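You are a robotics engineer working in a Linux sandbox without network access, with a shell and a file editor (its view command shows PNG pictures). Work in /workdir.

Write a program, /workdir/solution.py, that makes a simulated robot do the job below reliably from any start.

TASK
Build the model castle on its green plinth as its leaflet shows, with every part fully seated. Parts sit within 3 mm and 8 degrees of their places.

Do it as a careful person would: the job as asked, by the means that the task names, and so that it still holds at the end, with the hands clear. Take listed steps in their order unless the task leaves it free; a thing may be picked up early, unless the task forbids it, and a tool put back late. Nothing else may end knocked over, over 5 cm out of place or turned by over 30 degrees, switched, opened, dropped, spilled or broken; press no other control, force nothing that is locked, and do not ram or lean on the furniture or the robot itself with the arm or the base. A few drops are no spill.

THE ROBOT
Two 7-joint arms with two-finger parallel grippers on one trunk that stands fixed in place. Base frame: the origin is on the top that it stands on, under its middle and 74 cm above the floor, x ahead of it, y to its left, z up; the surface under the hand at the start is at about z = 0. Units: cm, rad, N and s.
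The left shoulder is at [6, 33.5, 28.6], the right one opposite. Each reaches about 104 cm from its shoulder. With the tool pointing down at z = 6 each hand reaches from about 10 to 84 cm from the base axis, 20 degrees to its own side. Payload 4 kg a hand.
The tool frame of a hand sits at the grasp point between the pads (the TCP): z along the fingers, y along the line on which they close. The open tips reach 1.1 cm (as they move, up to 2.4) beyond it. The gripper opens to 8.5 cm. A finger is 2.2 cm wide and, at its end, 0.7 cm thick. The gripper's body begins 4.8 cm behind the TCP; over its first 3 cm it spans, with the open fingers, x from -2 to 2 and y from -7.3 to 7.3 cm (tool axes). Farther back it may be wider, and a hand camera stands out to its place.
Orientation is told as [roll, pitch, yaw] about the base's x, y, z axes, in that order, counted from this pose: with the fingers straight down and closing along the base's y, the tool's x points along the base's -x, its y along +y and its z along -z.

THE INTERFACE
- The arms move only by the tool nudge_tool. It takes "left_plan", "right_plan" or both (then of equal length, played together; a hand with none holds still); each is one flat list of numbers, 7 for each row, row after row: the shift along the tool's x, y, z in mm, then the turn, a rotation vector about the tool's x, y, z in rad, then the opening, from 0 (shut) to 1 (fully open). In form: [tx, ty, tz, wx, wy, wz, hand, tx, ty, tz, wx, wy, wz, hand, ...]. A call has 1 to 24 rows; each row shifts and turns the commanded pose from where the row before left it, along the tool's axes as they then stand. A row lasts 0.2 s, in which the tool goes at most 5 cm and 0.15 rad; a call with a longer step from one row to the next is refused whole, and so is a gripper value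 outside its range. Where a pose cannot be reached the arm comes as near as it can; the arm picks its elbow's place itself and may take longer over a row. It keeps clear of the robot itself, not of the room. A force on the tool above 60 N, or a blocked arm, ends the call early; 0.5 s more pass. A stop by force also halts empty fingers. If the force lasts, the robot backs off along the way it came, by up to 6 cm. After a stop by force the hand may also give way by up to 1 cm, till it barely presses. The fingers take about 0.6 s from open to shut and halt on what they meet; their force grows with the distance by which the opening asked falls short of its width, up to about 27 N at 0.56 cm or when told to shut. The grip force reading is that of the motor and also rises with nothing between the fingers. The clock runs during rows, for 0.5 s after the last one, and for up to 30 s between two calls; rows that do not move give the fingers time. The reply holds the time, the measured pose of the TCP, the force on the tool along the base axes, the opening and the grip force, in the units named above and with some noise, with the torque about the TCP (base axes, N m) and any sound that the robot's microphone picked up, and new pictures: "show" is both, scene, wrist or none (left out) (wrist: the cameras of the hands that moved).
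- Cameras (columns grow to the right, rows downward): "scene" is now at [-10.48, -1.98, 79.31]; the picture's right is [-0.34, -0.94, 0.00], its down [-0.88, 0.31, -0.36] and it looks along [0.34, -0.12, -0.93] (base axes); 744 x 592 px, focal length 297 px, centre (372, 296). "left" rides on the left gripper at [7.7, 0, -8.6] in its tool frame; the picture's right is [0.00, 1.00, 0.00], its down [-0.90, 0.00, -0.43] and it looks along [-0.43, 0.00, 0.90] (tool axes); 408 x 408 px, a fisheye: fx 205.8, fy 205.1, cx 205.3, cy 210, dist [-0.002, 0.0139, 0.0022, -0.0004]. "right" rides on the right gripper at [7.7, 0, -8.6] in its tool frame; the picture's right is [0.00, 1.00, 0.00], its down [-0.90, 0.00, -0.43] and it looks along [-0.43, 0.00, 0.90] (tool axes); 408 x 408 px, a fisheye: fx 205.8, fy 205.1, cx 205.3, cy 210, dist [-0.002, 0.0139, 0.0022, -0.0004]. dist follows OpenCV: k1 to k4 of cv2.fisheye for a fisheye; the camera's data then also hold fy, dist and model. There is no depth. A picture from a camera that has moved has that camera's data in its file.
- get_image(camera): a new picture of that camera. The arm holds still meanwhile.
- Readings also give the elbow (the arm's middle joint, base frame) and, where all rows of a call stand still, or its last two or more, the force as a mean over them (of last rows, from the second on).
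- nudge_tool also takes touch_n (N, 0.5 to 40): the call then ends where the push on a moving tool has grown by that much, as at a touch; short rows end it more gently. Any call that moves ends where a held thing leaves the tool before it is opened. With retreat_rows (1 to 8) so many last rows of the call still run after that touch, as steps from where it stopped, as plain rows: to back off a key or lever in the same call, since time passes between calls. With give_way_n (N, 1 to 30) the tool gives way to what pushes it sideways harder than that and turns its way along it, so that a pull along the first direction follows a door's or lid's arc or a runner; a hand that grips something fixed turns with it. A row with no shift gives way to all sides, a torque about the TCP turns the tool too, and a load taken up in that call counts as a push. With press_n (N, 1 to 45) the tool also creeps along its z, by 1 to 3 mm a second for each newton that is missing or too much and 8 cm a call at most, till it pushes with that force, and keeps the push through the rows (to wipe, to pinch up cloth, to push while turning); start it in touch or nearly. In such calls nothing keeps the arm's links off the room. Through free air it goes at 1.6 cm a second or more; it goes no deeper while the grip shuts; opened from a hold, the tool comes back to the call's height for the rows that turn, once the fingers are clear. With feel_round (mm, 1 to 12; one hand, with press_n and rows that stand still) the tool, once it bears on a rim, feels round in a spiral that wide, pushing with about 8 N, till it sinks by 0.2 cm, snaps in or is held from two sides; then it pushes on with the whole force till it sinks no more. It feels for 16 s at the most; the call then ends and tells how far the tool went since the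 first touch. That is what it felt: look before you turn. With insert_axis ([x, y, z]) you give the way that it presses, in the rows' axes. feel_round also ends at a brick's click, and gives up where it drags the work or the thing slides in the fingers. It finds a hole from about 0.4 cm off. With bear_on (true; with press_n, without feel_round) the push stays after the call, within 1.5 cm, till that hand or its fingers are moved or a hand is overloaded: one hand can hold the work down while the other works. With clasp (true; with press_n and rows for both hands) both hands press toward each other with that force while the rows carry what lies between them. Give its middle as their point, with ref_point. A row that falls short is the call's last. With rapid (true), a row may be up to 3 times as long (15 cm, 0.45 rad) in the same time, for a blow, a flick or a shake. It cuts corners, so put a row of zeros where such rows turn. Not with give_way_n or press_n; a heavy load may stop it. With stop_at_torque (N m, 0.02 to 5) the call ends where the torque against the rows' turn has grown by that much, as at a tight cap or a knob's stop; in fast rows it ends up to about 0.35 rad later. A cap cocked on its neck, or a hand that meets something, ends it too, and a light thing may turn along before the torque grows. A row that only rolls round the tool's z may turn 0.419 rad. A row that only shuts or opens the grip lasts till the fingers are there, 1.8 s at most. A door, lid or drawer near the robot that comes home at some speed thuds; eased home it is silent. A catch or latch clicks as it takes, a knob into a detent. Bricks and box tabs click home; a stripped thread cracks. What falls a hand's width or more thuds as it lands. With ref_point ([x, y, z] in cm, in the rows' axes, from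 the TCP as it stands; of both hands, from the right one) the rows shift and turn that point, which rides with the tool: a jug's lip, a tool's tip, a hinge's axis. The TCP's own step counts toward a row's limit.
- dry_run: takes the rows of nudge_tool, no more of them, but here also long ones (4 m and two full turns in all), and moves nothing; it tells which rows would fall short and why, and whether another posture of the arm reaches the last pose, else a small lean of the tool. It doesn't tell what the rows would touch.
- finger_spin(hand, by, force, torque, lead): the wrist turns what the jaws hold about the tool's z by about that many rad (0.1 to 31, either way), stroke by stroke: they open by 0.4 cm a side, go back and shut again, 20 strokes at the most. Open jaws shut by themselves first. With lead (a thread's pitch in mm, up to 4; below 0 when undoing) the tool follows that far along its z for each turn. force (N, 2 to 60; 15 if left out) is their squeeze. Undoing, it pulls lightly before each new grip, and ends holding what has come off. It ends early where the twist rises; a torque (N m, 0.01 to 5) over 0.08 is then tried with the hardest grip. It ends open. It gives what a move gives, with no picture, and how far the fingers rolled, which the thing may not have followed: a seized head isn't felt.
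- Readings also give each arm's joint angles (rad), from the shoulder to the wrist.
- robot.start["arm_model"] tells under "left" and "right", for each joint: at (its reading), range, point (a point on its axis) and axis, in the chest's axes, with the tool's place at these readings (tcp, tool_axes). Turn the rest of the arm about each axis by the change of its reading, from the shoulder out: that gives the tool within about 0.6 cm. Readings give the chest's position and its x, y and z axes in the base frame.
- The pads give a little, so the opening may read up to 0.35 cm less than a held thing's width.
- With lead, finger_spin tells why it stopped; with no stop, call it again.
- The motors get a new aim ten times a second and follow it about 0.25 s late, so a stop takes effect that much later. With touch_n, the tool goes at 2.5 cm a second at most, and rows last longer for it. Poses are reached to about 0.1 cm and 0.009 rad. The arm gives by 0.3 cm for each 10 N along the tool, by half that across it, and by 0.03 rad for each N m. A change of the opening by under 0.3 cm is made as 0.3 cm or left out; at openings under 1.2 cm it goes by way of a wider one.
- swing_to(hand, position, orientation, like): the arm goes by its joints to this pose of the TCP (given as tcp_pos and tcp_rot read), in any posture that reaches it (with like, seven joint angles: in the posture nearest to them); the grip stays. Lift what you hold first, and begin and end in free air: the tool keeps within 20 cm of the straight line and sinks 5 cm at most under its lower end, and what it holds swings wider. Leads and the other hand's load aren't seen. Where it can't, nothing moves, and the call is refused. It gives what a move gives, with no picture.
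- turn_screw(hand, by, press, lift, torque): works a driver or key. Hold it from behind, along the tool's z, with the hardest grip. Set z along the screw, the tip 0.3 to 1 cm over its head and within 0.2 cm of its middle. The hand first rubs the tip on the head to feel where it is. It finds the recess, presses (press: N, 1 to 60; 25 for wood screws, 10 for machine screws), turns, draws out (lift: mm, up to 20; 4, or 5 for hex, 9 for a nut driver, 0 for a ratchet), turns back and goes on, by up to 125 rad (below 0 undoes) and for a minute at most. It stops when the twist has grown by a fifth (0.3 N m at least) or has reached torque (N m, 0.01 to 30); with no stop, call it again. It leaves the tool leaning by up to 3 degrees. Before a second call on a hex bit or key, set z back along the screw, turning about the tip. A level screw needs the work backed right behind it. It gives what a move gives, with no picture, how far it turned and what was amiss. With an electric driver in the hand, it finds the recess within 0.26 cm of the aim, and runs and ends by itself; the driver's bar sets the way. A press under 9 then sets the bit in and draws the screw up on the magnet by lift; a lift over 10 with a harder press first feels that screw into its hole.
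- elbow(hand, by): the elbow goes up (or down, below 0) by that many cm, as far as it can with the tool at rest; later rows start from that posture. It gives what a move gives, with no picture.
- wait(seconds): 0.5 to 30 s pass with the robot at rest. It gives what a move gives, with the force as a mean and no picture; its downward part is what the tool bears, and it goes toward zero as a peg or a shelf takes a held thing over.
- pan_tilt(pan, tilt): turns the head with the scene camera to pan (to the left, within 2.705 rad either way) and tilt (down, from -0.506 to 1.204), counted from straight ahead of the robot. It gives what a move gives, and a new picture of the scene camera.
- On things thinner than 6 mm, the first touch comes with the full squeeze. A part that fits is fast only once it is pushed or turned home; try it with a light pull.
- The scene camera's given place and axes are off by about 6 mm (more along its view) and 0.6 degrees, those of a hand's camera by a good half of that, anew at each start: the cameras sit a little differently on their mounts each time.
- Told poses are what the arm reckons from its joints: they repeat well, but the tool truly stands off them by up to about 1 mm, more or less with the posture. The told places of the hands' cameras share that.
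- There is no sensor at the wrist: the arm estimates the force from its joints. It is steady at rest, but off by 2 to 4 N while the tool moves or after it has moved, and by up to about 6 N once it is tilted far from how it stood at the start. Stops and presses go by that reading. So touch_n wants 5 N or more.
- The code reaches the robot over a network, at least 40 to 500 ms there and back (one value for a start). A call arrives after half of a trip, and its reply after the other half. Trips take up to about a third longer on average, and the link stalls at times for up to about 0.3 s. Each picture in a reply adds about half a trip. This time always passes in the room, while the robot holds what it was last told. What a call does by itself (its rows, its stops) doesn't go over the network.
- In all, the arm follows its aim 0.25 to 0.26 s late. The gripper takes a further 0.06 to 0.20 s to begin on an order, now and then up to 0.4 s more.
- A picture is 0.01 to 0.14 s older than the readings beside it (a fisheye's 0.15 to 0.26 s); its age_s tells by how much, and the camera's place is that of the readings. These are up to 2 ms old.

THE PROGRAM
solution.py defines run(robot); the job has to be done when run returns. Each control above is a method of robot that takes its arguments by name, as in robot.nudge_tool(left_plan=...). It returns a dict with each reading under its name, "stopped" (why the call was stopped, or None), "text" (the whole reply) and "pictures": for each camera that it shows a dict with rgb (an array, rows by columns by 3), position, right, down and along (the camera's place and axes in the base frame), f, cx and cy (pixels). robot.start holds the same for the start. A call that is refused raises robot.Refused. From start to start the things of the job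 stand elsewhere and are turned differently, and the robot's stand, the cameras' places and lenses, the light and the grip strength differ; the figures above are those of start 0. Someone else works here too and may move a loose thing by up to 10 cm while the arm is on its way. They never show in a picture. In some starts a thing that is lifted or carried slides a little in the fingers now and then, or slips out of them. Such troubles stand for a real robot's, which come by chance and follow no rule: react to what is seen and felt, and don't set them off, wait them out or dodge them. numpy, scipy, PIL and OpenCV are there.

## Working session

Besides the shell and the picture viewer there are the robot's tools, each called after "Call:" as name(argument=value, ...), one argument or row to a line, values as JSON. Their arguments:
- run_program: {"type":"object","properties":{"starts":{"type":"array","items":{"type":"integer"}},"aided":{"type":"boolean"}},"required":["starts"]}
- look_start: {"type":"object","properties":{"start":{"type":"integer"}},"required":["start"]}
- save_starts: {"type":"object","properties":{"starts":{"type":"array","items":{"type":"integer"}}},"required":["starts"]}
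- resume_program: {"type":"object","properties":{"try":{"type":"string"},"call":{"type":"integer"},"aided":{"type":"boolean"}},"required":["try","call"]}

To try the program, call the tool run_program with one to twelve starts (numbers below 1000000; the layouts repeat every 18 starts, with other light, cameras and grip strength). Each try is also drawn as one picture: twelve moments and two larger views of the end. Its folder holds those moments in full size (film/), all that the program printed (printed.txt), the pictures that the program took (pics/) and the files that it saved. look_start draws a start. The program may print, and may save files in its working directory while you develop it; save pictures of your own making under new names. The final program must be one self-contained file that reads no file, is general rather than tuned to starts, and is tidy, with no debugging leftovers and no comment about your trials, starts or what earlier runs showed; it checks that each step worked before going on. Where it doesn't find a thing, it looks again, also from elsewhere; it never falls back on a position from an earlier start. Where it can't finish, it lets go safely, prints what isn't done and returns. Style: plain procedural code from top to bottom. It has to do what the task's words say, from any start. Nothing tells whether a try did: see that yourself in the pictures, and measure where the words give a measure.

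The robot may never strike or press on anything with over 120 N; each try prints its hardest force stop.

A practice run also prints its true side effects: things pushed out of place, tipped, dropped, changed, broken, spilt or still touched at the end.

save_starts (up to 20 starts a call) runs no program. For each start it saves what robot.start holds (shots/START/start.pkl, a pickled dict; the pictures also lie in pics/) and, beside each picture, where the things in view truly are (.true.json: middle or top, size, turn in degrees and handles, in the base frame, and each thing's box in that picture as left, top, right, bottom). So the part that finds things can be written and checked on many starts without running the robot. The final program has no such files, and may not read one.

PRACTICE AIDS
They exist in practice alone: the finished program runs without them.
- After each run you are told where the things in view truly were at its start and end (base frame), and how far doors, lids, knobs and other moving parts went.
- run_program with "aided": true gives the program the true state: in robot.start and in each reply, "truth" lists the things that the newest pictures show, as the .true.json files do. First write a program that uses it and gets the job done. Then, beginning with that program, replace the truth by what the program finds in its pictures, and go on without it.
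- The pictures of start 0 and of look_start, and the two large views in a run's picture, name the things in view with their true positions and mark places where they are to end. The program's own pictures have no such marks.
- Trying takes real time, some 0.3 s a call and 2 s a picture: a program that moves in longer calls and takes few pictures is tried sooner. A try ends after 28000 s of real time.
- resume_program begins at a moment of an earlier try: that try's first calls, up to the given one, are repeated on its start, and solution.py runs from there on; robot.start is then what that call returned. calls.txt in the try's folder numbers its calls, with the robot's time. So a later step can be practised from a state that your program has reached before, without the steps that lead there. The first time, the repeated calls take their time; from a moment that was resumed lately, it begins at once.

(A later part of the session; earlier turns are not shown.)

```bash
cd /workdir && cat src/60_planning*
```

```text
# ---------------------------------------------------------------- choosing grips

STAND_OFF = 5.0  # how far back along its fingers a hand waits before and after a grip
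PLAY = 1.6  # how much wider than a part the fingers open to take it
LET_GO = 0.7  # and to leave it
GRIP_DEPTHS = (0.22, 0.5, 0.75, 1.1, 1.6, 2.3, 3.1)  # how far the finger tips may reach over a part


def grips(shape):
    """Ways to hold a shape, the firm ones first: the tool's pose in the shape's frame and the width."""
    found = []
    for rank, (axis, width) in enumerate(shape.pinches):
        closing = np.eye(3)[axis]
        a, b = np.delete(np.eye(3), axis, 0)
        middle = np.array([0, 0, width / 2 if axis == Z else shape.middle[2]])
        steps = np.arange(-90, 91)[:, None] * 0.1
        face = (middle + (steps * a)[:, None] + steps * b).reshape(-1, 3)
        face = face[np.logical_and(*[inside(shape.solids, face + closing * s * (width / 2 - 0.01)) for s in (1, -1)])]
        boxes = hand_boxes(width + 0.2)
        for angle in np.arange(24 // (shape.turns if axis == Z else 1)) * np.pi / 12:
            for y in (closing, -closing)[:2 if axis == Z or shape.turns == 1 else 1]:
                z = np.cos(angle) * a + np.sin(angle) * b
                x = np.cross(y, z)
                across, along = (face - face.mean(0)) @ x, (face - face.mean(0)) @ z
                for side, depth in product((0, 0.7, -0.7, 1.5, -1.5, 4, -4, 7, -7), GRIP_DEPTHS):
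                    under = abs(across - side) < 1.1
                    tip = along[under].min(initial=99) + depth
                    pressed = under & (along < tip)
                    if (pressed & (abs(across - side) < 0.85)).sum() < 15:
                        continue
                    pose = frame(x, y, z, face.mean(0) + side * x + (tip - tip_reach(width)) * z)
                    lever, spot = np.sqrt(face[pressed].var(0).sum()), face[pressed].mean(0)
                    cost = (0.1 * rank + 0.1 / min(lever, 0.85) + 0.15 / min(depth, 2.3) + 0.04 * norm(spot - middle)
                            + 0.2 * abs(across[pressed].mean() - side))
                    if box_gap(boxes, pose, shape.skin) > 0.05:
                        found.append(Record(pose=pose, width=width, depth=depth, cost=cost))
    return sorted(found, key=lambda grip: grip.cost)


def grips_for(part):
    """A part's grips; a flag that has fallen over can also be held by its pole with the pads level."""
    shape = part.shape
    if part.name != "flag" or part.pose[2, 2] > 0.9:
        return shape.grips
    level = turn(z=np.arctan2(-part.pose[2, 0], part.pose[2, 1]))
    rolled = [Record(**{**vars(grip), "pose": level @ grip.pose}) for grip in shape.grips]
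    return shape.grips + [g for g in rolled if box_gap(hand_boxes(g.width + 0.2), g.pose, shape.skin) > 0.05]


def symmetries(shape):
    return [turn(z=2 * np.pi * k / shape.turns) for k in range(shape.turns)]


def slant(pose):
    """How far a tool's fingers are from pointing straight down."""
    return np.arccos(np.clip(-pose[2, 2], -1, 1))


def access(hand, part):
    """A test of whether a hand can come to a pose, open or shut there and leave, with the other one parked."""
    other = OTHER[hand]
    points = np.vstack([room_points([part]), arm_points(other, posture_at(other, PARKED_JOINTS), bare=True)])
    tree, known = cKDTree(points), {}

    def works(pose, width, wider, margin):
        boxes = hand_boxes(width, wider)
        back, lifted = pose @ shift(z=-STAND_OFF), shift(z=STAND_OFF) @ pose
        key = tuple(np.round(pose[:3] / (0.05, 0.05, 0.05, 4)).ravel())
        if key not in known:
            known[key] = Record(near=points[tree.query_ball_point(apply(pose, (0, 0, -10)), 20)], reached=None)
        if known[key].reached is False or ground_gap(boxes, pose) < np.interp(margin, (0.15, 0.35), (-0.15, 0.15)):
            return False
        if any(box_gap(boxes, p, known[key].near) < margin for p in (pose, pose @ shift(z=-2), back, lifted)):
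            return False
        if known[key].reached is None:
            known[key].reached = not (dead_end(hand, back) or dead_end(hand, lifted)) and bool(
                reach(hand, back, tree, (pose, lifted)))
        return known[key].reached

    return works


def seat_of(step):
    """Where the part of a step belongs."""
    _, base, place, _ = STEPS[step]
    return (S.plinth if base is None else S.built[base].pose) @ place


def placing(works, part, step, grip, steepest, margins=(0.8, 0.2)):
    """The turn in which a part in this grip can be lowered into its seat, or None."""
    if slant(grip.pose) > steepest:
        return None
    for margin in margins:
        for spin in symmetries(part.shape):
            if works(seat_of(step) @ spin @ grip.pose, grip.width, grip.width + LET_GO, margin):
                return spin
    return None


def free_spots(part, hanging=UPRIGHT):
    """Poses in which a part, tilted as it hangs, could be put on level ground with room all round, the best first."""
    poses = [resting(part.shape, frame(*hanging[:3, :3].T, np.zeros(3)), k * np.pi / 4) for k in range(8)]
    body = apply(poses[0], part.shape.skin)
    plot = np.unique(box_points(np.array([np.c_[body.min(0) - 1, body.max(0) + 1]]), 1.8) * (1, 1, 0), axis=0)
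    spots = np.array([on_table(u, v, 0) for u in np.arange(-44, 45, 2) for v in np.arange(-16, 21, 2)])
    plots = spots[:, None, None] + [apply(turn(z=k * np.pi / 4), plot) for k in range(8)]
    points = room_points([part])
    room = cKDTree(points[(points[:, 2] > BOARD_TOP) & (points[:, 2] < 20), :2]).query(plots[..., :2])[0].min(2)
    room[np.ptp(ground(plots), axis=2) > 0] = 0
    shoulders = np.min([norm(spots - (6, SIDE[hand] * 33, 0)) for hand in HANDS], 0)
    cost = 0.05 * norm(spots - S.plinth[:3, 3]) - np.minimum(room.max(1), 6) - 0.4 * np.minimum(shoulders, 27)
    chosen = []
    for k in np.argsort(cost):
        if room[k].max() > 1 and all(norm(spots[k] - spots[other]) > 7 for other in chosen):
            chosen.append(k)
    return [shift(*spots[k] + UP * ground(spots[k])) @ pose
            for k in chosen[:6] for pose, gap in zip(poses, room[k]) if gap > 1]


def setting_down(works, spots, grip):
    """One of the poses in which a part in this grip can be stood on the table, or None."""
    if slant(grip.pose) < 1.15:
        for pose in spots:
            if works(pose @ grip.pose, grip.width, grip.width + PLAY, 0.8):
                return pose
    return None


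def hands_apart(giving, taking):
    """Whether two hands can hold a part in these grips at once, the second coming and the first leaving."""
    if giving.pose[:3, 2] @ taking.pose[:3, 2] > 0.3:
        return False
    points = apply(giving.pose, box_points(hand_boxes(giving.width, giving.width + LET_GO), 0.6))
    boxes = hand_boxes(taking.width, taking.width + PLAY)
    leaving, coming = -giving.pose[:3, 2], taking.pose[:3, 2]
    return all(box_gap(boxes, taking.pose, points + way * far) > 0.4
               for way, far in ((coming, 0), (coming, 1.5), (coming, 3), (leaving, 1.5), (leaving, 3)))


def meeting(part, holds):
    """A pose in free air at which both hands can hold a part, each with its tool as holds tells; or None."""
    points = room_points([part])
    tree = cKDTree(points)
    square = turn(*swing(unit(holds["right"][:3, 2] - holds["left"][:3, 2]), np.eye(3)[1]))
    square = square @ shift(*-part.shape.middle)
    beside = S.plinth[1, 3] - np.copysign(17, S.plinth[1, 3])
    for spot, yaw in product([(32, beside, 22), (32, 0, 30)], (0, 0.4, -0.4)):
        poses = [shift(*spot) @ turn(z=yaw) @ turn(y=k * np.pi / 6) @ square for k in range(12)]
        poses.sort(key=lambda pose: sum(slant(pose @ hold) - (pose @ hold)[2, 0] / 3 for hold in holds.values()))
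        for pose in poses:
            arms = {}
            for hand, hold in holds.items():
                at, back = pose @ hold, pose @ hold @ shift(z=-STAND_OFF)
                if slant(at) < 1.8 and box_gap(hand_boxes(FULL_OPENING), at, points) > 2.5:
                    arms[hand] = not (dead_end(hand, at) or dead_end(hand, back)) and reach(hand, at, tree, [back])
            if len(arms) == 2 and all(arms.values()):
                return pose
    return None


def handing_over(hand, part, giving, receiving):
    """The other hand's grip and the pose at which it can take over a part in this grip, or None."""
    tries = 0
    for grip in receiving:
        for spin in symmetries(part.shape)[::max(part.shape.turns // 8, 1)]:
            taking = Record(pose=spin @ grip.pose, width=grip.width)
            if tries < 8 and hands_apart(giving, taking):
                tries += 1
                pose = meeting(part, {hand: giving.pose, OTHER[hand]: taking.pose})
                if pose is not None:
                    return taking, pose
    return None


def ways_on(part, step):
    """What can be done with a part once it is held, from the best to the last resort.

    Each way is an action and a test that gives, for a hand and a grip, what the action needs, or None.
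    """
    works, spots = {hand: access(hand, part) for hand in HANDS}, free_spots(part)
    stands = part.name not in HOLDERS

    def can_place(steepest):
        margins = (0.8, 0.2, 0.0) if holder_of(part) else (0.8, 0.2)
        return lambda hand, grip: placing(works[hand], part, step, grip, steepest, margins)

    def can_set_down(hand, grip):
        return setting_down(works[hand], spots, grip) if stands else None

    @cache
    def receiving(hand, straight):
        good = (g for g in part.shape.grips if (slant(g.pose) < 0.1) == straight and slant(g.pose) < 1.1
                and (placing(works[hand], part, step, g, 0.6) is not None or can_set_down(hand, g) is not None))
        return list(islice(good, 6 if straight else 40))

    def can_hand_over(straight):
        return lambda hand, grip: handing_over(hand, part, grip, receiving(OTHER[hand], straight))

    return works, [("place", can_place(0.3)), ("set down", can_set_down), ("place", can_place(0.9)),
                   ("hand over", can_hand_over(True)), ("hand over", can_hand_over(False))]


def plan_pick(part, step, at_hand=None):
    """The hand and the grip to take a part with, so that it can be brought on to its seat; or None."""
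    works, ways = ways_on(part, step)
    picks = []
    for hand, grip, spin in product(HANDS, grips_for(part), symmetries(part.shape)):
        pose = part.pose @ spin @ grip.pose
        if slant(pose) < 1.15:
            far = norm(pose[:2, 3] - (6, SIDE[hand] * 33))
            cost = (grip.cost + 0.3 * slant(pose) + 0.6 * slant(grip.pose) + 0.003 * abs(far - 40)
                    - 0.15 * (hand == at_hand))
            picks += [Record(hand=hand, grip=grip, spin=spin, pose=pose, play=play, margin=margin, cost=cost + extra)
                      for play, margin, extra in ((PLAY, 0.6, 0), (1.0, 0.35, 0.2), (0.7, 0.15, 1.0))]
    picks.sort(key=lambda pick: pick.cost)
    anyhow = [("lay aside", lambda hand, grip: True)]
    for last_resort, choices in ((False, ways), (True, ways), (False, anyhow), (True, anyhow)):
        for action, test in choices:
            useless = set()
            for pick in picks:
                key, width = (pick.hand, id(pick.grip)), pick.grip.width
                if key in useless or (pick.margin < 0.2 or pick.grip.cost > 1.0) != last_resort:
                    continue
                if action in ("place", "set down") and slant(pick.grip.pose) > 1.15:
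                    continue
                if works[pick.hand](pick.pose, width, min(width + pick.play, FULL_OPENING), pick.margin):
                    if test(pick.hand, pick.grip) is not None:
                        dbg('plan', action, quiet=True)
                        return Record(hand=pick.hand, spin=pick.spin, pose=pick.grip.pose, width=width,
                                      depth=pick.grip.depth, play=pick.play, margin=pick.margin,
                                      cost=pick.grip.cost + (choices is anyhow))
                    useless.add(key)
    return None


def ways_out(part):
    """Level shifts that take a part to more open ground without running it into anything, the best first."""
    skin = apply(part.pose, part.shape.skin[::2])
    board = np.c_[BOARD_MIDDLE - BOARD_SIZE / 2, BOARD_MIDDLE + BOARD_SIZE / 2]
    board = apply(S.plinth, box_points(np.array([[*board, [BOARD_TOP - PLINTH_TOP] * 2]]), 0.4))
    points = np.vstack([room_points([part]), board])
    tree = cKDTree(points[points[:, 2] > skin[:, 2].min() + 0.25])
    ways = []
    for angle in np.arctan2(*part.pose[1::-1, int(abs(part.pose[2, 0]) > 0.7)]) + np.arange(24) * np.pi / 12:
        crowding = np.inf
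        for length in np.arange(0, 24.1, 0.5):
            way = length * np.array([np.cos(angle), np.sin(angle), 0])
            gaps, end = np.minimum(tree.query(skin + way, distance_upper_bound=4)[0], 4), centre(part) + way
            if (gaps < 0.35).sum() > 1.3 * crowding + 2:
                break
            crowding = min(crowding, (gaps < 0.35).sum())
            if length % 2 == 0 and length:
                room = gaps.mean() + min(gaps.min(), 2) - 1.5 * (np.ptp(ground(skin + way)) > 0)
                handy = min(27, *[norm(end - (6, SIDE[hand] * 33, 0)) for hand in HANDS]) + min(end[0], 15)
                ways.append((room + 0.15 * handy - 0.1 * length - 0.03 * norm(end - S.plinth[:3, 3]), way))
    chosen = []
    for _, way in sorted(ways, key=lambda entry: -entry[0]):
        if all(norm(way - other) > 1.9 for other in chosen):
            chosen.append(way)
    return chosen


def touches(part, works):
    """Hands and poses in which the shut finger tips can rest on a part, those over its middle first.

    A flag's pole would roll away from under them, so they go on its pennant.
    """
    skin, spots = apply(part.pose, part.shape.skin), []
    flat = skin[part.shape.skin[:, 0] > 0.7] if part.name == "flag" else skin
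    for point in sorted(flat, key=lambda point: norm(point[:2] - flat[:, :2].mean(0))):
        if all(norm(point[:2] - spot[:2]) > 1.5 for spot in spots):
            under = flat[norm(flat[:, :2] - point[:2]) < 1.1]
            spots.append(np.r_[under[:, :2].mean(0), under[:, 2].max()])
    leans = [np.zeros(3)] + [size * turn(z=k * np.pi / 3)[:3, 0] for size in (0.4, 0.8) for k in range(6)]
    hands = sorted(HANDS, key=lambda hand: abs(norm(spots[0] - (6, SIDE[hand] * 33, 0)) - 40))
    for spot, lean, hand, roll in product(spots[:5], leans, hands, np.arange(12) * np.pi / 6):
        pose = turned(pointing_down(spot, roll), lean) @ shift(z=-tip_reach(0) - norm(lean))
        if box_gap(hand_boxes(0), pose, skin) > -0.05 and works[hand](pose, 0, 0, 0.25):
            yield hand, pose


def plan_drag(part, step):
    """A hand, its pose on a part and a shift that draws the part toward where it can be gripped; or None."""
    if hovering(part.shape, part.pose) < -0.45 or part.name in HOLDERS and abs(part.pose[2, 2]) > 0.9:
        return None
    works = {hand: access(hand, part) for hand in HANDS}
    starts, here, plans = list(islice(touches(part, works), 10)), part.pose, []
    for way in ways_out(part)[:30]:
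        for hand, pose in starts:
            if all(works[hand](at, 0, 0, 0.25) for at in line(pose, shift(*way) @ pose, step=1.5)[::-1]):
                plans.append((hand, pose, way))
                break
    costs = []
    for rank, (_, _, way) in enumerate(plans[:14]):
        part.pose = settled(part.shape, shift(*way) @ here)
        pick = plan_pick(part, step)
        costs.append(0.02 * rank + (pick.cost - pick.margin if pick else 9 - 0.02 * norm(way)))
    part.pose = here
    return plans[np.argmin(costs)] if plans else None
```

```bash
cd /workdir && cat src/70_handling*
```

```text
# ---------------------------------------------------------------- keeping track of the parts

def loose_parts():
    return [p for p in S.parts if not any(p is q for q in (*S.built.values(), *S.held.values()))]


def holder_of(part):
    return next((hand for hand in HANDS if S.held[hand] is part), None)


def lose(part, where):
    part.pose, part.last_seen, part.views, part.searches = None, where, [], 0
    S.disturbed = True


def note_holder(part):
    """Where a part that can't stand alone is seen standing beside the plinth, there is its holder."""
    for holder in S.holders:
        if holder.part is part and abs(part.pose[2, 2]) > 0.9 and ground(centre(part)) < PLINTH_TOP:
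            foot = apply(part.pose, UP * part.shape.middle[2]) * (1, 1, 0)
            holder.pose = shift(*foot + UP * ground(foot)) @ turn(z=np.arctan2(part.pose[1, 0], part.pose[0, 0]))


def things_near(point, without):
    """The shapes and poses of what may hide something at a point."""
    return [(p.shape, p.pose) for p in S.parts + S.holders
            if p is not without and p.pose is not None and norm(centre(p) - point) < 14]


def views_round(hand, point, count=3, turn_by=0.0, out=11.0, height=23.0):
    """Close views of a point from several sides."""
    park(OTHER[hand])
    views, toward = [], np.arctan2(*(tool(hand)[:2, 3] - point[:2])[::-1]) + turn_by
    for k in range(count):
        for aside, far, up in ((0, out, 0), (0.6, out, 0), (-0.6, out, 0), (0, 4, 2), (0, out, 7)):
            angle = toward + 2 * np.pi * k / count + aside
            eye = np.r_[point[:2] + far * np.array([np.cos(angle), np.sin(angle)]), height + up]
            view = look_from(hand, eye, point)
            if view:
                views.append(view)
                break
    return views


def recheck(views, point):
    """Fits the loose parts round a point anew; one that the views don't confirm counts as lost."""
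    for part in loose_parts():
        if part.pose is not None and norm(centre(part) - point) < 15:
            seen, others = nearest_views(views, centre(part), 7), things_near(centre(part), part)
            if len(seen) >= 2:
                again = Record(**vars(part))
                best_fit(again, [part.pose], seen, others)
                rate(again, seen, others)
                dbg('recheck', part.name, part.rating, again.rating, again.support, centre(again) - centre(part), truth_error(part))
                if again.rating < 0.72 * min(part.rating, 0.7):
                    lose(part, centre(part))
                elif norm(centre(again) - centre(part)) > 0.3:
                    part.pose, part.views = again.pose, []


def least_rating(part):
    """How well a part has to fit the views; one that has long been looked for gets the benefit of the doubt."""
    return FAIR_RATING if part.searches < 4 else LEAST_RATING


def adopt(lost, found, views):
    """Gives lost parts the poses of those that were found; a doubtful find only tells where to look."""
    for find in sorted(found, key=lambda find: -find.rating):
        part = next(p for p in lost if p.pose is None and p.name == find.name)
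        if find.rating > least_rating(part):
            part.pose, part.rating, part.support = find.pose, find.rating, find.support
            part.views = nearest_views(views, centre(part), 4)
            note_holder(part)
        elif part.last_seen is None:
            part.last_seen = centre(find)


def on_seat(part, step, views):
    """What the views show of a part on or about the seat of a step."""
    seat = seat_of(step)
    find, others = Record(name=part.name, shape=part.shape), things_near(seat[:3, 3], part)
    fit = fit_about(part.shape, seat, views, others)
    find.pose, find.support = fit.pose, fit.support
    rate(find, views, others)
    return find


def hand_near(point):
    return HANDS[int(point[1] < 0)]


def look_closer(find, views, known):
    """The best fit of a doubtful find in close views, which are added to the others."""
    spot = centre(find) * (1, 1, 0)
    close = views_round(hand_near(spot), spot, 4)
    if len(close) < 4:
        close += views_round(OTHER[hand_near(spot)], spot, 4, 0.8)
    close, views[:] = close + nearest_views(views, spot, 3), views + close
    better = find_parts({find.name: 1}, close, spot[:2] - 12, (24, 24), known)
    if close and not any(other.rating > GOOD_RATING for other in better):
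        find = better[0] if better else examine(find, close)
        better = [tumble(find, nearest_views(close, centre(find), 5), things_near(spot, None))]
    dbg('closer', find.name, find.rating, spot, [(f.rating, centre(f), truth_error(f)) for f in better])
    return better


def find_lost(part, step):
    """Looks for a part whose place is unknown: where it was last seen, then all over the table."""
    part.searches += 1
    if part.searches <= 2 and part.last_seen is not None:
        spot = part.last_seen * (1, 1, 0)
        hand = hand_near(spot) if part.searches == 1 else OTHER[hand_near(spot)]
        views = views_round(hand, spot, 5, part.searches, height=26)
        recheck(views, spot)
        corner, size = spot[:2] - 20, (40, 40)
    else:
        views = view_table(offset=(-3, 7)[part.searches % 2])
        corner, size = S.table[:2, 3] - TABLE_SIZE[::-1] / 2, TABLE_SIZE[::-1]
    lost, known = [p for p in loose_parts() if p.pose is None], [p for p in S.parts if p.pose is not None]
    found = find_parts(Counter(p.name for p in lost), views, corner, size, known) if views else []
    if part.name == STEPS[step][0] and not any(find.name == part.name and find.rating > GOOD_RATING for find in found):
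        seated = on_seat(part, step, views)
        dbg('on seat', seated.rating, seated.support)
        if seated.rating > max([0.5] + [find.rating for find in found if find.name == part.name]):
            found = [seated] + [find for find in found if find.name != part.name]
    for find in [find for find in found if find.rating < FAIR_RATING + 0.05]:
        found = [other for other in found if other is not find]
        found += look_closer(find, views, known + found)
    dbg('search', part.searches, [(f.name, f.rating, centre(f), truth_error(f)) for f in found])
    adopt(lost, found, views)


def inspect(hand, part):
    """Looks closely at a part and at what stands round it."""
    middle = centre(part)
    views = views_round(hand, middle)
    recheck(views, middle)
    if part.pose is not None:
        part.views = views + part.views[:4]
        polish(part, part.views, things_near(middle, part))
        at_rest = settled(part.shape, part.pose)
        if distance(part.shape, part.pose, at_rest) < (0.4 if -0.35 < hovering(part.shape, part.pose) < 0 else 0.25):
            part.pose = at_rest
        note_holder(part)
        dbg('inspected', part.name, len(views), part.rating, part.support, centre(part) - middle, truth_error(part))
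        if part.rating < least_rating(part) - 0.02:
            lose(part, middle)


# ---------------------------------------------------------------- taking and leaving

# How a part may have slid between the pads: along the tool's x and z, and turned about its y.
SMALL_SLIDES = [(0, 0, 0), (0.5, 0, 0), (-0.5, 0, 0), (0, 0.5, 0), (0, 1.0, 0), (0, -0.4, 0),
                (0, 0, 0.17), (0, 0, -0.17)]
LONG_SLIDES = list(product([0], np.arange(0, 3.1, 0.6), (0, 0.2, -0.2)))
LOOSE_HOLD = (0.3, 0.04, 0.3, 0.006, 0.1, 0.008), (6, 5, 4, 3, 2, 2)


def fit_hold(hand, views, start, slides, spread, reaches):
    """Fits a held part, which the pads leave free to slide and to turn about their axis, from poses near start."""
    part, at = S.held[hand], tool(hand)
    others = things_near(centre(part), part)
    fits = [fit_pose(part.shape, at @ shift(x=x, z=z) @ turn(y=angle) @ inv(at) @ start, views, spread, reaches, others,
                     axes=at[:3, :3]) for x, z, angle in slides]
    return max(fits, key=lambda fit: merit(part.shape, fit, views, others))


def by_pole(hand, view, *ranges):
    """A held flag's pose: where a view best shows its red pole and the pole's end.

    The ranges tell how far it may have moved along the tool's x, y and z, and turned about its y.
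    """
    at, red = tool(hand), redness(view.smooth)
    moves = np.array(list(product(*ranges)))
    poses = np.tile(np.eye(4), (len(moves), 1, 1))
    poses[:, :3, :3], poses[:, :3, 3] = Rotation.from_rotvec(moves[:, 3:] * (0, 1, 0)).as_matrix(), moves[:, :3]
    poses = at @ poses @ S.held[hand].as_taken
    tips, axes = poses[:, :3, 3], poses[:, :3, 2]
    across = np.cross(axes, unit(tips - camera_pose(view)[:3, 3]))
    sine = norm(across)[:, None]
    pole, end = tips + axes * np.arange(0.2, 3, 0.3)[:, None, None], tips - axes * 0.14 * np.sqrt(sine ** -2 - 1)
    middle, left, right = (sample(red, project(view, pole + unit(across) * aside)).sum(0) for aside in (0, 0.4, -0.4))
    within, beyond = (sample(red, project(view, end + axes / sine * along)) for along in (0.2, -0.2))
    return poses[np.argmax(((2 * middle - left - right) / 8 + within - beyond) / (1 + moves[:, 0] ** 2))]


def refine_hold(hand, view):
    """Corrects a held part's place by the hand's own view, which tells little about depth and tilt.

    Tells whether the part looks as if it had slid.
    """
    part, at = S.held[hand], tool(hand)
    part.pose = at @ part.as_taken
    if part.name == "flag":
        part.pose = by_pole(hand, view, np.arange(-0.8, 0.81, 0.02), np.arange(-0.14, 0.15, 0.02), [0], [0])
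        part.in_hand = inv(at) @ part.pose
        dbg('hold flag', part.in_hand[:3, 3] - part.as_taken[:3, 3], truth_error(part), show=(view, [(part.shape, part.pose)]))
        return True
    near = fit_hold(hand, [view], part.pose, [(0, 0, 0)], (0.1, 0.04, 0.015, 0.004, 0.015, 0.005), (4, 3, 2, 2))
    free = fit_hold(hand, [view], part.pose, SMALL_SLIDES + LONG_SLIDES[9::3], *LOOSE_HOLD)
    pixels = [project(view, apply(fit.pose, part.shape.skin)) for fit in (near, free)]
    apart = np.median(norm(pixels[1] - pixels[0]))
    dbg('hold', part.name, near.support, free.support, apart, (inv(at) @ near.pose)[:3, 3] - part.as_taken[:3, 3], truth_error(part, near.pose), show=(view, [(part.shape, near.pose), (part.shape, free.pose)]))
    part.pose, part.in_hand = near.pose, inv(at) @ near.pose
    return apart > 2 and free.support > 1.25 * near.support


def agreement(part, pose, views):
    """How well the views confirm a part's pose, each with the small error that its camera may have."""
    others = things_near(centre(part), part)
    fits = [fit_pose(part.shape, pose, [view], [0.1] * 3 + [0.006] * 3, (4, 3, 2), others) for view in views]
    return np.mean([fit.support for fit in fits])


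def measure_hold(hand, views):
    """Finds a held part by views from both hands; tells how far it has slid."""
    part, at = S.held[hand], tool(hand)
    part.pose = at @ part.as_taken
    if part.name == "flag" and abs(part.pose[:3, 2] @ at[:3, 2]) > 0.6 and part.pose[2, 2] > 0.9:
        pose = by_pole(hand, views[-1], np.arange(-1, 1.01, 0.05), [0], np.arange(-0.6, 2.8, 0.08),
                       np.arange(-0.3, 0.31, 0.02))
        sure = True
    else:
        pose = part.pose
        for slides in (SMALL_SLIDES + LONG_SLIDES[3:], SMALL_SLIDES, SMALL_SLIDES):
            pose = fit_hold(hand, views, pose, slides, *LOOSE_HOLD).pose
        sure = agreement(part, pose, views) > max(1.1 * agreement(part, part.pose, views), 0.3)
    slid = distance(part.shape, pose, part.pose)
    dbg('measured', slid, agreement(part, pose, views), agreement(part, part.pose, views), truth_error(part), truth_error(part, pose), show=(views[-1], [(part.shape, part.pose), (part.shape, pose)]))
    doubtful = 0.58 if part.name in HOLDERS else 0.45  # thin parts are measured less well
    slid *= sure and slid > (0.2 if part.failures else doubtful)
    if slid:
        dbg('SLID', slid)
        part.pose, part.as_taken = pose, inv(at) @ pose
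        part.grip = Record(pose=inv(part.as_taken), width=opening(hand))
    part.in_hand = part.as_taken
    return slid


def side_view(hand):
    """A view of a held part from the other hand, as nearly along the line between the pads as can be; or None."""
    at, target = tool(hand), centre(S.held[hand])
    toward = unit((6, -SIDE[hand] * 33, target[2]) - target)
    ways = [unit(np.array([np.cos(a), np.sin(a), rise])) for a in np.arange(16) * np.pi / 8 for rise in (0.45, 0.8)]
    for way in sorted(ways, key=lambda way: -abs(way @ at[:3, 1]) - 0.3 * way @ toward):
        sight = np.linspace(target + 3 * way, target + 20 * way, 18)
        if abs(way @ at[:3, 1]) > 0.45 and box_gap(hand_boxes(opening(hand))[8:], at, sight) > 1:
            view = look_from(OTHER[hand], sight[-1], target)
            if view:
                return view
    return None


def feel_toward(hand, goal, step=0.2):
    """Moves slowly till the tool meets something; tells how far it stayed short of the goal."""
    play(hand, line(S.command[hand], goal, step=step), touch_n=6)
    return norm(tool(hand)[:3, 3] - goal[:3, 3])


def close_on(hand, part, grip, to_ground=False):
    """Goes from the stand-off to a grip on a part, or on till the tips all but touch the ground, and grips."""
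    start, goal = S.command[hand], part.pose @ grip.pose
    move(hand, goal @ shift(z=-STAND_OFF * 0.8))
    short = feel_toward(hand, goal, step=0.45)
    if short < 0.35:
        if to_ground:
            feel_toward(hand, goal @ shift(z=0.6), step=0.1)
            dbg('ground', (inv(goal) @ tool(hand))[:3, 3], S.reading[hand + '_force'], bool(S.reading['stopped']))
            move(hand, S.command[hand] @ shift(z=tip_reach(opening(hand)) - tip_reach(grip.width) - 0.04))
        set_fingers(hand, 0)
    dbg('closed', short, bool(S.reading['stopped']), opening(hand), grip.width, S.reading[hand + '_force'])
    if short >= 0.35 or abs(opening(hand) - grip.width + 0.05) > min(0.4, grip.width * 0.3):
        set_fingers(hand, max(grip.width + LET_GO, opening(hand) + 0.4))
        move(hand, start, step=1.5)
        raise Trouble(f"the {hand} hand did not get hold of the {part.name}")
    off = inv(tool(hand)) @ goal
    part.in_hand = part.as_taken = shift(x=off[0, 3], z=off[2, 3]) @ turn(y=rotvec(off)[1]) @ inv(grip.pose)
    S.held[hand], part.grip, part.views, part.failures, part.by_its_edge = part, grip, [], 0, to_ground


def take(part, pick):
    """Picks a part up."""
    part.pose = part.pose @ pick.spin
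    hand, goal = pick.hand, part.pose @ pick.pose
    park(OTHER[hand])
    set_fingers(hand, pick.width + pick.play)
    travel(hand, goal @ shift(z=-STAND_OFF), [goal, shift(z=STAND_OFF) @ goal], margin=min(pick.margin, 1.0))
    view, others = photograph(hand), things_near(centre(part), part)
    now = fit_pose(part.shape, part.pose, [view], (0.15, 0.15, 0.01, 0.005, 0.005, 0.03), (6, 4, 3, 2), others)
    colour = max(0.3 * coloured(part.shape, now.pose, [view], others), 0.5 * now.support)  # colours fail in deep shade
< truncated lines 293-300 >
... close_on(hand, part, pick, to_ground=pick.depth < 0.6 and ground_gap(hand_boxes(pick.width), goal) < 0.35)
    except Trouble:
        part.misses += 1
        for other in loose_parts():  # after a second miss, one doubtful part may have been taken for another
            doubtful = other.pose is not None and other.rating < GOOD_RATING and other.name not in HOLDERS
            if other is part or doubtful and part.misses > 1:
                lose(other, centre(other))
        S.dead_ends.append((hand, goal @ shift(z=-STAND_OFF)))
        raise
    move(hand, shift(z=STAND_OFF) @ S.command[hand], step=1.0)


def let_go(hand, wider):
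    """Opens the fingers and draws them back."""
    set_fingers(hand, opening(hand) + wider)
    S.held[hand] = None
    move(hand, S.command[hand] @ shift(z=-STAND_OFF), step=1.5)


def carry_over(hand, part, pose, height):
    """Brings a held part to some height over a pose."""
    park(OTHER[hand])
    goal = pose @ inv(part.in_hand)
    travel(hand, shift(z=height) @ goal, [goal, goal @ shift(z=-STAND_OFF)], margin=1.0)


def set_down(hand, part, pose):
    """Sets a held part on the table."""
    carry_over(hand, part, pose, STAND_OFF)
    feel_toward(hand, shift(z=-0.6) @ pose @ inv(part.in_hand), step=0.3)
    part.pose = settled(part.shape, tool(hand) @ part.in_hand)
    let_go(hand, PLAY)


def lay_aside(hand):
    """Puts a held part down on a free spot just as it hangs, with the tool pointing down."""
    part = S.held[hand]
    for pose in free_spots(part, turn(y=np.pi) @ part.in_hand):
        at = pose @ inv(part.in_hand)
        at = shift(z=max(0.3 - ground_gap(hand_boxes(opening(hand)), at), 0)) @ at
        if find_route(hand, shift(z=STAND_OFF) @ at, [at], margin=1.0, tidy=False):
            return set_down(hand, part, at @ part.in_hand)
    go_home(hand)
    raise Trouble(f"there is no room for the {part.name}")


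def hand_over(giver, part, grip, pose):
    """Passes a held part to the other hand."""
    taker = OTHER[giver]
    park(taker)
    goal = pose @ inv(part.in_hand)
    travel(giver, goal, [goal @ shift(z=-STAND_OFF)])
    part.pose = tool(giver) @ part.in_hand
    goal = part.pose @ grip.pose
    set_fingers(taker, grip.width + PLAY)
    travel(taker, goal @ shift(z=-STAND_OFF), [goal], margin=0.4)
    views = [photograph(giver), photograph(taker)]
    measure_hold(giver, views)
    part.pose = fit_pose(part.shape, part.pose, views, (0.15, 0.15, 0.15, 0.02, 0.02, 0.02), (4, 3, 2)).pose
    dbg('offered', truth_error(part), show=(views[1], [(part.shape, part.pose)]))
    close_on(taker, part, grip)
    let_go(giver, LET_GO)
    park(giver)


def drag(part, step):
    """Draws a part that can't be gripped to more open ground, with the shut finger tips pressed on it."""
    plan, part.misses = plan_drag(part, step), 0
    if plan is None:
        S.dead_ends = []
        if part.rating < GOOD_RATING:
            lose(part, None)
        raise Trouble(f"the {part.name} can't be reached")
    hand, pose, way = plan
    dbg('DRAG', hand, pose[:3, 3], slant(pose), way)
    park(OTHER[hand])
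    set_fingers(hand, 0)
    travel(hand, pose @ shift(z=-STAND_OFF), [pose, *line(pose, shift(*way) @ pose)], margin=0.3)
    S.dead_ends.append((hand, pose @ shift(z=-STAND_OFF)))
    lose(part, centre(part) + way / 2)
    if feel_toward(hand, pose @ shift(z=0.7), step=0.3) < 1.5:
        at = S.command[hand]
        play(hand, line(at, shift(*way) @ at, least=20), press_n=7, insert_axis=(-at[2, :3]).tolist())
        dbg('dragged', tool(hand)[:3, 3] - at[:3, 3], S.reading[hand + '_force'], S.reading['stopped'])
    move(hand, S.command[hand] @ shift(z=-STAND_OFF), step=1.5)


def recover():
    """After a mishap: backs the hands away from whatever they are near."""
    S.command = {hand: tool(hand) for hand in HANDS}
    for hand in sorted(HANDS, key=lambda hand: S.held[hand] is not None):
        at = tool(hand)
        if box_gap(hand_boxes(opening(hand)), at, obstacles(hand)) < 2.5 or at[2, 3] < 14:
            back = shift(z=STAND_OFF) @ at if S.held[hand] else at @ shift(z=-STAND_OFF)
            if feel_toward(hand, back, step=0.5) > 3:  # a push that eases is felt as a touch, too
                feel_toward(hand, back, step=0.5)


# ---------------------------------------------------------------- seating a part

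SEATED = 0.14  # how far over its seat a part may seem to be when it is down
DROPS_IN = {"portcullis": 2.0, "flag": 0.6}  # heights from which deep seats take their parts for sure
FIRST_SEARCH = (0, 0, 0.12, -0.12)  # along the tool's x, where the pads leave a part free
WIDER_SEARCH = (0, 0.09, -0.09, 0.18, -0.18, 0.27, -0.27, 0.36, -0.36)


def fit_plinth(views):
    return fit_pose(PLINTH, S.plinth, views, (0.2, 0.2, 0.015, 0.0005, 0.0005, 0.006), (6, 4, 3, 2),
                    things_near(S.plinth[:3, 3], None))


def sight_plinth(views):
    """Fits the plinth anew, and tells whether it stands as it did. The board is loose; all on it goes with it."""
    fit = fit_plinth(views)
    rough = find_plinth(views) if fit.support < 0.36 and views else None
    if rough is not None:
        wide = fit_pose(PLINTH, rough, views, (1, 1, 0.015, 0.0005, 0.0005, 0.05), (12, 9, 6, 4, 3, 2))
        fit = wide if wide.support > 1.2 * fit.support else fit
    drift, pushed = fit.pose @ inv(S.plinth), distance(PLINTH, fit.pose, S.plinth) > 0.7
    dbg('plinth', fit.support, fit.pose[:3, 3] - S.plinth[:3, 3], 1000 * rotvec(drift)[2], 'PUSHED' * bool(pushed))
    if fit.support > 0.25:
        on_board = [p for p in loose_parts() + S.holders if pushed and p.pose is not None and ground(centre(p)) > 0]
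        for thing in [*S.built.values(), *on_board]:
            thing.pose, thing.views = drift @ thing.pose, []
        S.plinth = fit.pose
    return fit.support > 0.25 and not pushed


def measure_from_aside(hand, view):
    """How far a part held over the plinth has slid; it is turned to the other hand's camera if need be."""
    part, hover = S.held[hand], S.command[hand]
    second, turn_back = side_view(hand), []
    for yaw in (1.5, -1.5):
        path = not second and not turn_back and find_route(hand, turned(shift(z=2) @ hover, yaw * UP))
        if path and play(hand, path):
            part.pose, turn_back = tool(hand) @ part.in_hand, [hover, *path][-2::-1]
            view, second = photograph(hand), side_view(hand)
    slid = 0.0
    if second:
        second.told = S.plinth @ inv(fit_plinth([second]).pose) @ second.told
        play(OTHER[hand], second.way_back)
        slid = measure_hold(hand, [view, second])
    play(hand, turn_back)
    dbg('aside', bool(second), len(turn_back))
    return slid


def sight_seat(hand, step, from_aside=False):
    """Finds the held part and its seat in one view, so that the camera's errors are the same for both.

    Where the part may have slid, the other hand takes a second view.
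    """
    view, below, part = photograph(hand), STEPS[step][1], S.held[hand]
    in_question = refine_hold(hand, view)
    if not sight_plinth([view]):
        S.disturbed = True
        raise Trouble("the plinth is not where it was seen")
    if below is not None:
        base = S.built[below]
        fit = fit_pose(base.shape, base.pose, [view], (0.05, 0.05, 0.015, 0.002, 0.002, 0.004), (3, 2, 2),
                       things_near(centre(base), base), prior=seat_of(below))
        dbg('base', fit.support, apply(fit.pose, base.shape.middle) - apply(seat_of(below), base.shape.middle))
        base.pose = fit.pose
    if from_aside and (in_question or part.failures or part.name in HOLDERS):
        slid = measure_from_aside(hand, view)
        part.failures += 2 * (slid > 0.8)
        if slid > 0.5:
            raise Trouble(f"the {part.name} has slid in the {hand} hand")


def feel_in(hand, part, step, spin):
    """Feels for the seat with a held part that hangs over it; tells at what height it is in, or None."""
    _, below, _, depth = STEPS[step]

    def aim(height, aside=(0, 0)):
        return shift(*tool(hand)[:2, :2] @ aside, height) @ seat_of(step) @ spin @ inv(part.in_hand)

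    def press(**options):
        play(hand, [S.command[hand]] * 3, press_n=12, insert_axis=(-tool(hand)[2, :3]).tolist(), **options)

    def over_seat():
        return apply(inv(seat_of(step)), (tool(hand) @ part.in_hand)[:3, 3])[2]

    move(hand, aim(over_seat()))
    if feel_toward(hand, aim(depth + 0.7), step=0.5) > 0.4:
        return None
    for attempt, along in enumerate(WIDER_SEARCH if part.failures else FIRST_SEARCH):
        aside = along, 0.05 * np.sin(2.4 * (attempt + part.failures)) * bool(along)
        sight_seat(hand, step)
        move(hand, aim(over_seat() - 0.35, aside))
        feel_toward(hand, aim(-0.3, aside), step=0.15)
        dbg('touch', attempt, apply(inv(seat_of(step)), (tool(hand) @ part.in_hand)[:3, 3]), S.reading[hand + '_force'], bool(S.reading['stopped']), truth_error(part, None, step))
        if over_seat() > depth + 0.35:
            return None
        if over_seat() > SEATED:
            press()
            dbg('pressed', over_seat(), S.reading[hand + '_force'], truth_error(part, None, step))
        if over_seat() > depth - 0.15 and below is None and part.failures and attempt % 3 == 2:
            press(feel_round=2)
            dbg('felt', over_seat(), bool(S.reading['stopped']), truth_error(part, None, step))
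        height = over_seat()
        if height < DROPS_IN.get(part.name, min(0.43 * depth, 0.4)):
            return height
        if height > depth - 0.15:  # it stands on the rim, which tells how far it sticks out of the fingers
            part.in_hand = part.as_taken = inv(tool(hand)) @ shift(z=depth - height) @ tool(hand) @ part.as_taken
        move(hand, shift(z=depth + 0.7 - over_seat()) @ S.command[hand], step=0.5)
    return None


def insert(hand, part, step, spin):
    """Lowers a held part into its seat, aiming by the hand's camera and by touch."""
    skyline = max([PLINTH_TOP + 1] + [apply(p.pose, p.shape.skin)[:, 2].max() for p in S.built.values()])
    carry_over(hand, part, seat_of(step) @ spin, skyline + SAG + 1.5 - seat_of(step)[2, 3])
    hover = S.command[hand][2, 3]
    sight_seat(hand, step, from_aside=True)
    height = feel_in(hand, part, step, spin)
    if height is None:
        part.failures += 1
        S.disturbed |= part.failures == 2
        move(hand, shift(z=hover - S.command[hand][2, 3]) @ S.command[hand], step=1.0)
        raise Trouble(f"the {part.name} does not go in")
    part.pose, S.built[step] = seat_of(step), part
    let_go(hand, LET_GO)
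    view = point_pennant(hand, step) if part.name == "flag" else photograph(hand)
    if height > SEATED or astray(step, [view]) is not None:
        check_castle(hand, [step])


def fit_about(shape, seat, views, others):
    """The best fit of a part that may have come to rest over its seat, beside it or askew."""
    leans = np.vstack([np.eye(3), -np.eye(3)]) * 0.12
    starts = [seat, shift(z=0.6) @ seat] + [seat @ shift(z=0.3) @ turn(*lean) for lean in leans]
    spread = (0.08, 0.08, 0.3, 0.05, 0.05, 0.05)
    if len(views) > 2:
        spread = (0.3, 0.3, 0.3, 0.1, 0.1, 0.1)
        starts += [seat @ shift(*aside, 0.5) for aside in ((0.8, 0), (-0.8, 0), (0, 0.8), (0, -0.8))]
    return best_supported(shape, starts, views, spread, (5, 4, 3, 2), others)


def astray(step, views, clearly=1.1):
    """Where the views show the part of a step if that fits them clearly better than its seat; else None."""
    part, seat = S.built[step], seat_of(step)
    others = things_near(centre(part), part)
    seated = fit_pose(part.shape, seat, views, (0.05, 0.05, 0.02, 0.004, 0.004, 0.01), (3, 2, 2), others)
    free = fit_about(part.shape, seat, views, others)
    at_middle, anywhere, least = (0.42, 0.58, 0.27) if len(views) > 2 else (0.28, 0.52, 0.2)
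    off = norm(apply(free.pose, part.shape.middle) - apply(seat, part.shape.middle))
    cocked = np.ptp(apply(free.pose, part.shape.skin[part.shape.skin[:, 2] < 0.1])[:, 2]) > 0.33
    moved = cocked or off > at_middle or distance(part.shape, free.pose, seat) > anywhere
    pennant = by_pennant(part, free.pose, views)
    twist = abs(rotvec(inv(seat) @ pennant)[2]) if part.shape.turns == 1 else 0
    dbg('seat', step, len(views), seated.support, free.support, off, distance(part.shape, free.pose, seat), coloured(part.shape, seat, views, others), twist, truth_error(part, None, step), show=(views[0], [(part.shape, seated.pose), (part.shape, free.pose)]))
    if seated.support < least or twist > 0.16 or moved and free.support > clearly * seated.support:
        return pennant
    return None


def unbuild(step):
    """Counts the part of a step, and all that rests on it, as loose again."""
    part = S.built.pop(step)
    part.views = []
    for later in list(S.built):
        if later in S.built and STEPS[later][1] == step:
            unbuild(later)


def point_pennant(hand, step):
    """Turns a flag that has rolled between the pads till it points right; gives the last view from over it."""
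    part, seat, left_at = S.built[step], seat_of(step), S.command[hand] @ shift(z=STAND_OFF)
    view = photograph(hand)
    for _ in range(4):
        pose = by_pennant(part, fit_about(part.shape, seat, [view], things_near(centre(part), part)).pose, [view])
        twist = rotvec(inv(seat) @ pose)[2]
        dbg('pennant', np.degrees(twist), truth_error(part, None, step))
        if abs(twist) < 0.07 or abs(twist) > 0.38:
            break
        askew = seat @ turn(z=twist) @ inv(seat) @ left_at
        move(hand, askew @ shift(z=-STAND_OFF), width=part.grip.width + PLAY)
        if feel_toward(hand, askew, step=0.45) < 0.35:
            set_fingers(hand, 0)
            play(hand, line(S.command[hand], left_at, least=3))
        let_go(hand, LET_GO)
        view = photograph(hand)
    return view


def check_castle(hand, steps):
    """Looks at the castle from all round; parts that are not in their seats count as loose again.

    A part that bears another is partly hidden, and is in its seat if that one is.
    """
    views = views_round(hand, S.plinth[:3, 3] + 3 * UP, 4, out=14, height=27)
    if len(views) < 3:
        views += views_round(OTHER[hand], S.plinth[:3, 3] + 3 * UP, 4, out=14, height=27)
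    if not views:
        raise Trouble("the castle can't be seen")
    sight_plinth(views)
    S.disturbed = False
    for step in sorted(steps, reverse=True):
        hidden = any(later > step and STEPS[later][1] in (step, STEPS[step][1] or -1) for later in S.built)
        if hidden or step not in S.built or astray(step, views) is None:
            continue
        closer = views_round(hand, centre(S.built[step]), 4, turn_by=0.8, height=25)
        pose = astray(step, views + closer, clearly=1.2)
        if pose is not None:
            dbg('UNSEATED', step)
            print(f"the {STEPS[step][0]} is not in its seat")
            S.built[step].pose = pose
            unbuild(step)
```

```bash
cd /workdir && cat src/90_main* src/00_head*
```

```text
# ---------------------------------------------------------------- the job

def begin(robot):
    """Takes over the robot and what it tells of itself."""
    S.robot, S.reading = robot, robot.start
    S.arm_model = {hand: {key: np.array(value) for key, value in robot.start["arm_model"][hand].items()}
                   for hand in HANDS}
    S.chest, S.robot_points = np.array(robot.start["chest position"]), robot_points()
    S.command = {hand: tool(hand) for hand in HANDS}
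    S.camera_place = {hand: apply(inv(tool(hand)), robot.start["pictures"][hand]["position"]) for hand in HANDS}
    S.grip, S.held = dict.fromkeys(HANDS, 1.0), dict.fromkeys(HANDS)
    S.mount = {camera: np.eye(4) for camera in (*HANDS, "scene")}
    S.wood, S.parts, S.holders, S.built, S.dead_ends = {}, [], [], {}, []
    S.told = set()
    S.disturbed = False  # whether something has happened that may have upset the castle


def find_table():
    """Finds the plinth and the leaflet with the head's camera; tells whether it did."""
    for pans in ((0.3, -0.3), (0.0, 0.7, -0.7), (0.15, -0.15)):
        views = overview(pans)
        S.table = S.plinth = find_plinth(views)
        if S.plinth is not None:
            S.leaflet = find_leaflet(views)
            return True
        for hand in HANDS:
            play(hand, line(S.command[hand], shift(-4, SIDE[hand] * 4) @ S.command[hand]))
    return False


def survey():
    """Calibrates the cameras on the plinth and gives views of the whole table."""
    close = []
    park_both()
    for hand in HANDS:
        park(OTHER[hand])
        close += view_plinth(hand)
    plinth = find_plinth(close) if close else None
    if plinth is None:
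        raise Trouble("the hands' cameras did not see the plinth")
    views = view_table()
    park("left")
    views += overview((0.3, -0.3))
    S.plinth = plinth
    calibrate(close + views)
    S.table = S.plinth
    measure_wood(close + views)
    S.leaflet = find_leaflet(views)
    return close + views


def take_stock():
    """Finds all the parts of the kit."""
    views = survey()
    S.parts = [Record(name=name, shape=SHAPES[name], pose=None, last_seen=None, searches=0, misses=0)
               for name, *_ in STEPS]
    S.holders = [Record(shape=HOLDERS[p.name], pose=None, part=p) for p in S.parts if p.name in HOLDERS]
    found = find_parts(Counter(p.name for p in S.parts), views, S.table[:2, 3] - (32, 56), (66, 112))
    adopt(S.parts, found, views)
    dbg('stock', [round(f.rating, 2) for f in found])


def fetch(step):
    """Takes up a part for a step; one that can't be gripped where it lies is drawn away from there."""
    plans = [(p, plan_pick(p, step)) for p in loose_parts() if p.name == STEPS[step][0] and p.pose is not None]
    if not plans:
        raise Trouble(f"no {STEPS[step][0]} was found")
    part, pick = min(plans, key=lambda plan: plan[1].cost if plan[1] else np.inf)
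    hand = pick.hand if pick else hand_near(centre(part))
    inspect(hand, part)
    if part.pose is None or to_look_for(step):
        return
    pick = plan_pick(part, step, hand)
    if pick is None or part.misses >= 2 and pick.margin < 0.2:
        return drag(part, step)
    dbg('pick', pick.hand, LAST[0], pick.width, pick.cost, pick.margin, slant(pick.pose), slant(part.pose @ pick.spin @ pick.pose))
    return take(part, pick)


def bring_on(hand, step):
    """Does the best thing that can be done with the part in a hand; one that keeps failing is gripped anew."""
    part = S.held[hand]
    regrip = part.failures >= (5 if part.name in HOLDERS else 2)
    for action, test in ways_on(part, step)[1]:
        how = None if action == "place" and regrip else test(hand, part.grip)
        if how is not None:
            dbg('action', action)
            if action == "place":
                return insert(hand, part, step, how)
            return set_down(hand, part, how) if action == "set down" else hand_over(hand, part, *how)
    dbg('action', 'aside')
    return lay_aside(hand)


def steps_left():
    return [step for step in range(len(STEPS)) if step not in S.built]


def to_look_for(step):
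    """A lost part that is worth a search now, or None; one that a step needs is worth more searches."""
    name = STEPS[step][0]
    needed = not any(p.name == name and p.pose is not None for p in loose_parts())
    lost = (p for p in loose_parts() if p.pose is None and p.searches < (5 if needed and p.name == name else 2))
    return next(lost, None)


def work_on(step):
    """Does the next thing that a step of the leaflet needs."""
    hand, lost = next((hand for hand in HANDS if S.held[hand]), None), to_look_for(step)
    if S.disturbed:
        check_castle(OTHER[hand or "left"], S.built)
    elif hand and S.held[hand].name != STEPS[step][0]:
        lay_aside(hand)
    elif hand:
        bring_on(hand, step)
    elif lost:
        find_lost(lost, step)
    else:
        fetch(step)
    if not steps_left():
        check_castle(hand, S.built)


def try_to(topic, task, *arguments):
    """Does a task; where that goes wrong, tells why and backs the hands away."""
    try:
        task(*arguments)
    except Trouble as trouble:
        if (topic, str(trouble)) not in S.told:
            S.told.add((topic, str(trouble)))
            print(f"{topic}: {trouble}")
        with suppress(Trouble):
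            recover()


def build():
    """Carries out the leaflet's steps in their order, trying again where something goes wrong."""
    tries = Counter()
    while steps_left() and tries[steps_left()[0]] < 30:
        step = steps_left()[0]
        if not tries[step]:
            dbg('STEP', step, STEPS[step][0])
            S.dead_ends = []
        tries[step] += 1
        try_to(STEPS[step][0], work_on, step)


def clear_away():
    """Puts down what a hand still holds and takes the hands away from the castle."""
    for hand in HANDS * 2:
        with suppress(Trouble):
            recover()
            if S.held[hand]:
                lay_aside(hand)
            park(hand)


def run(robot):
    """Finds the parts, builds the castle and tells what isn't done."""
    for shape in SHAPES.values():
        shape.templates, shape.grips = list(templates(shape)), grips(shape)
    begin(robot)
    if not find_table():
        print("Nothing is built: the plinth was not found.")
        return
    for _ in range(4):
        if not S.parts:
            try_to("survey", take_stock)
    build()
    clear_away()
    left = [STEPS[step][0] for step in steps_left()]
    print("Not done: " + ", ".join(left) if left else "The castle is built.")
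"""Builds the model castle on its plinth, step by step as the leaflet shows.

Lengths are in cm, angles in rad, poses are 4 x 4 matrices in the base frame.
"""
from collections import Counter
from contextlib import suppress
from functools import cache
from itertools import islice, product
from types import SimpleNamespace as Record

import cv2
import numpy as np
from scipy import ndimage
from scipy.optimize import LinearConstraint, linprog, milp
from scipy.spatial import cKDTree
from scipy.spatial.transform import Rotation

HANDS = ("left", "right")
OTHER = {"left": "right", "right": "left"}
SIDE = {"left": 1, "right": -1}
UP = np.array([0.0, 0.0, 1.0])

S = Record()  # the robot and all that is known about the room


class Trouble(Exception):
    """A step did not go as planned."""


# ---------------------------------------------------------------- poses

def shift(x=0.0, y=0.0, z=0.0):
    pose = np.eye(4)
    pose[:3, 3] = x, y, z
    return pose


def turn(x=0.0, y=0.0, z=0.0):
    pose = np.eye(4)
    pose[:3, :3] = cv2.Rodrigues(np.array([x, y, z], float))[0]
    return pose


def frame(x_axis, y_axis, z_axis, origin):
    pose = np.eye(4)
    pose[:3] = np.array([x_axis, y_axis, z_axis, origin]).T
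    return pose


def inv(pose):
    return frame(*pose[:3, :3], -pose[:3, 3] @ pose[:3, :3])


def apply(pose, points):
    return np.asarray(points, float) @ pose[:3, :3].T + pose[:3, 3]


def rotvec(pose):
    return Rotation.from_matrix(pose[:3, :3]).as_rotvec()


def norm(vectors):
    return np.linalg.norm(vectors, axis=-1)


def unit(vectors):
    return vectors / (norm(vectors)[..., None] + 1e-12)


def swing(a, b):
    """The rotation vector of the shortest turn from direction a to direction b."""
    axis = np.cross(a, b)
    if norm(axis) < 1e-6 and a @ b < 0:
        axis = np.cross(a, [0.6, 0.7, 0.4]) * 1e-6
    return unit(axis) * np.arctan2(norm(axis), a @ b)


def turned(pose, vector):
    """The pose turned about its own origin by a rotation vector in base axes."""
    return shift(*pose[:3, 3]) @ turn(*vector) @ shift(*-pose[:3, 3]) @ pose


def pointing_down(position, yaw=0.0):
    return shift(*position) @ turn(z=yaw) @ turn(y=np.pi)
```

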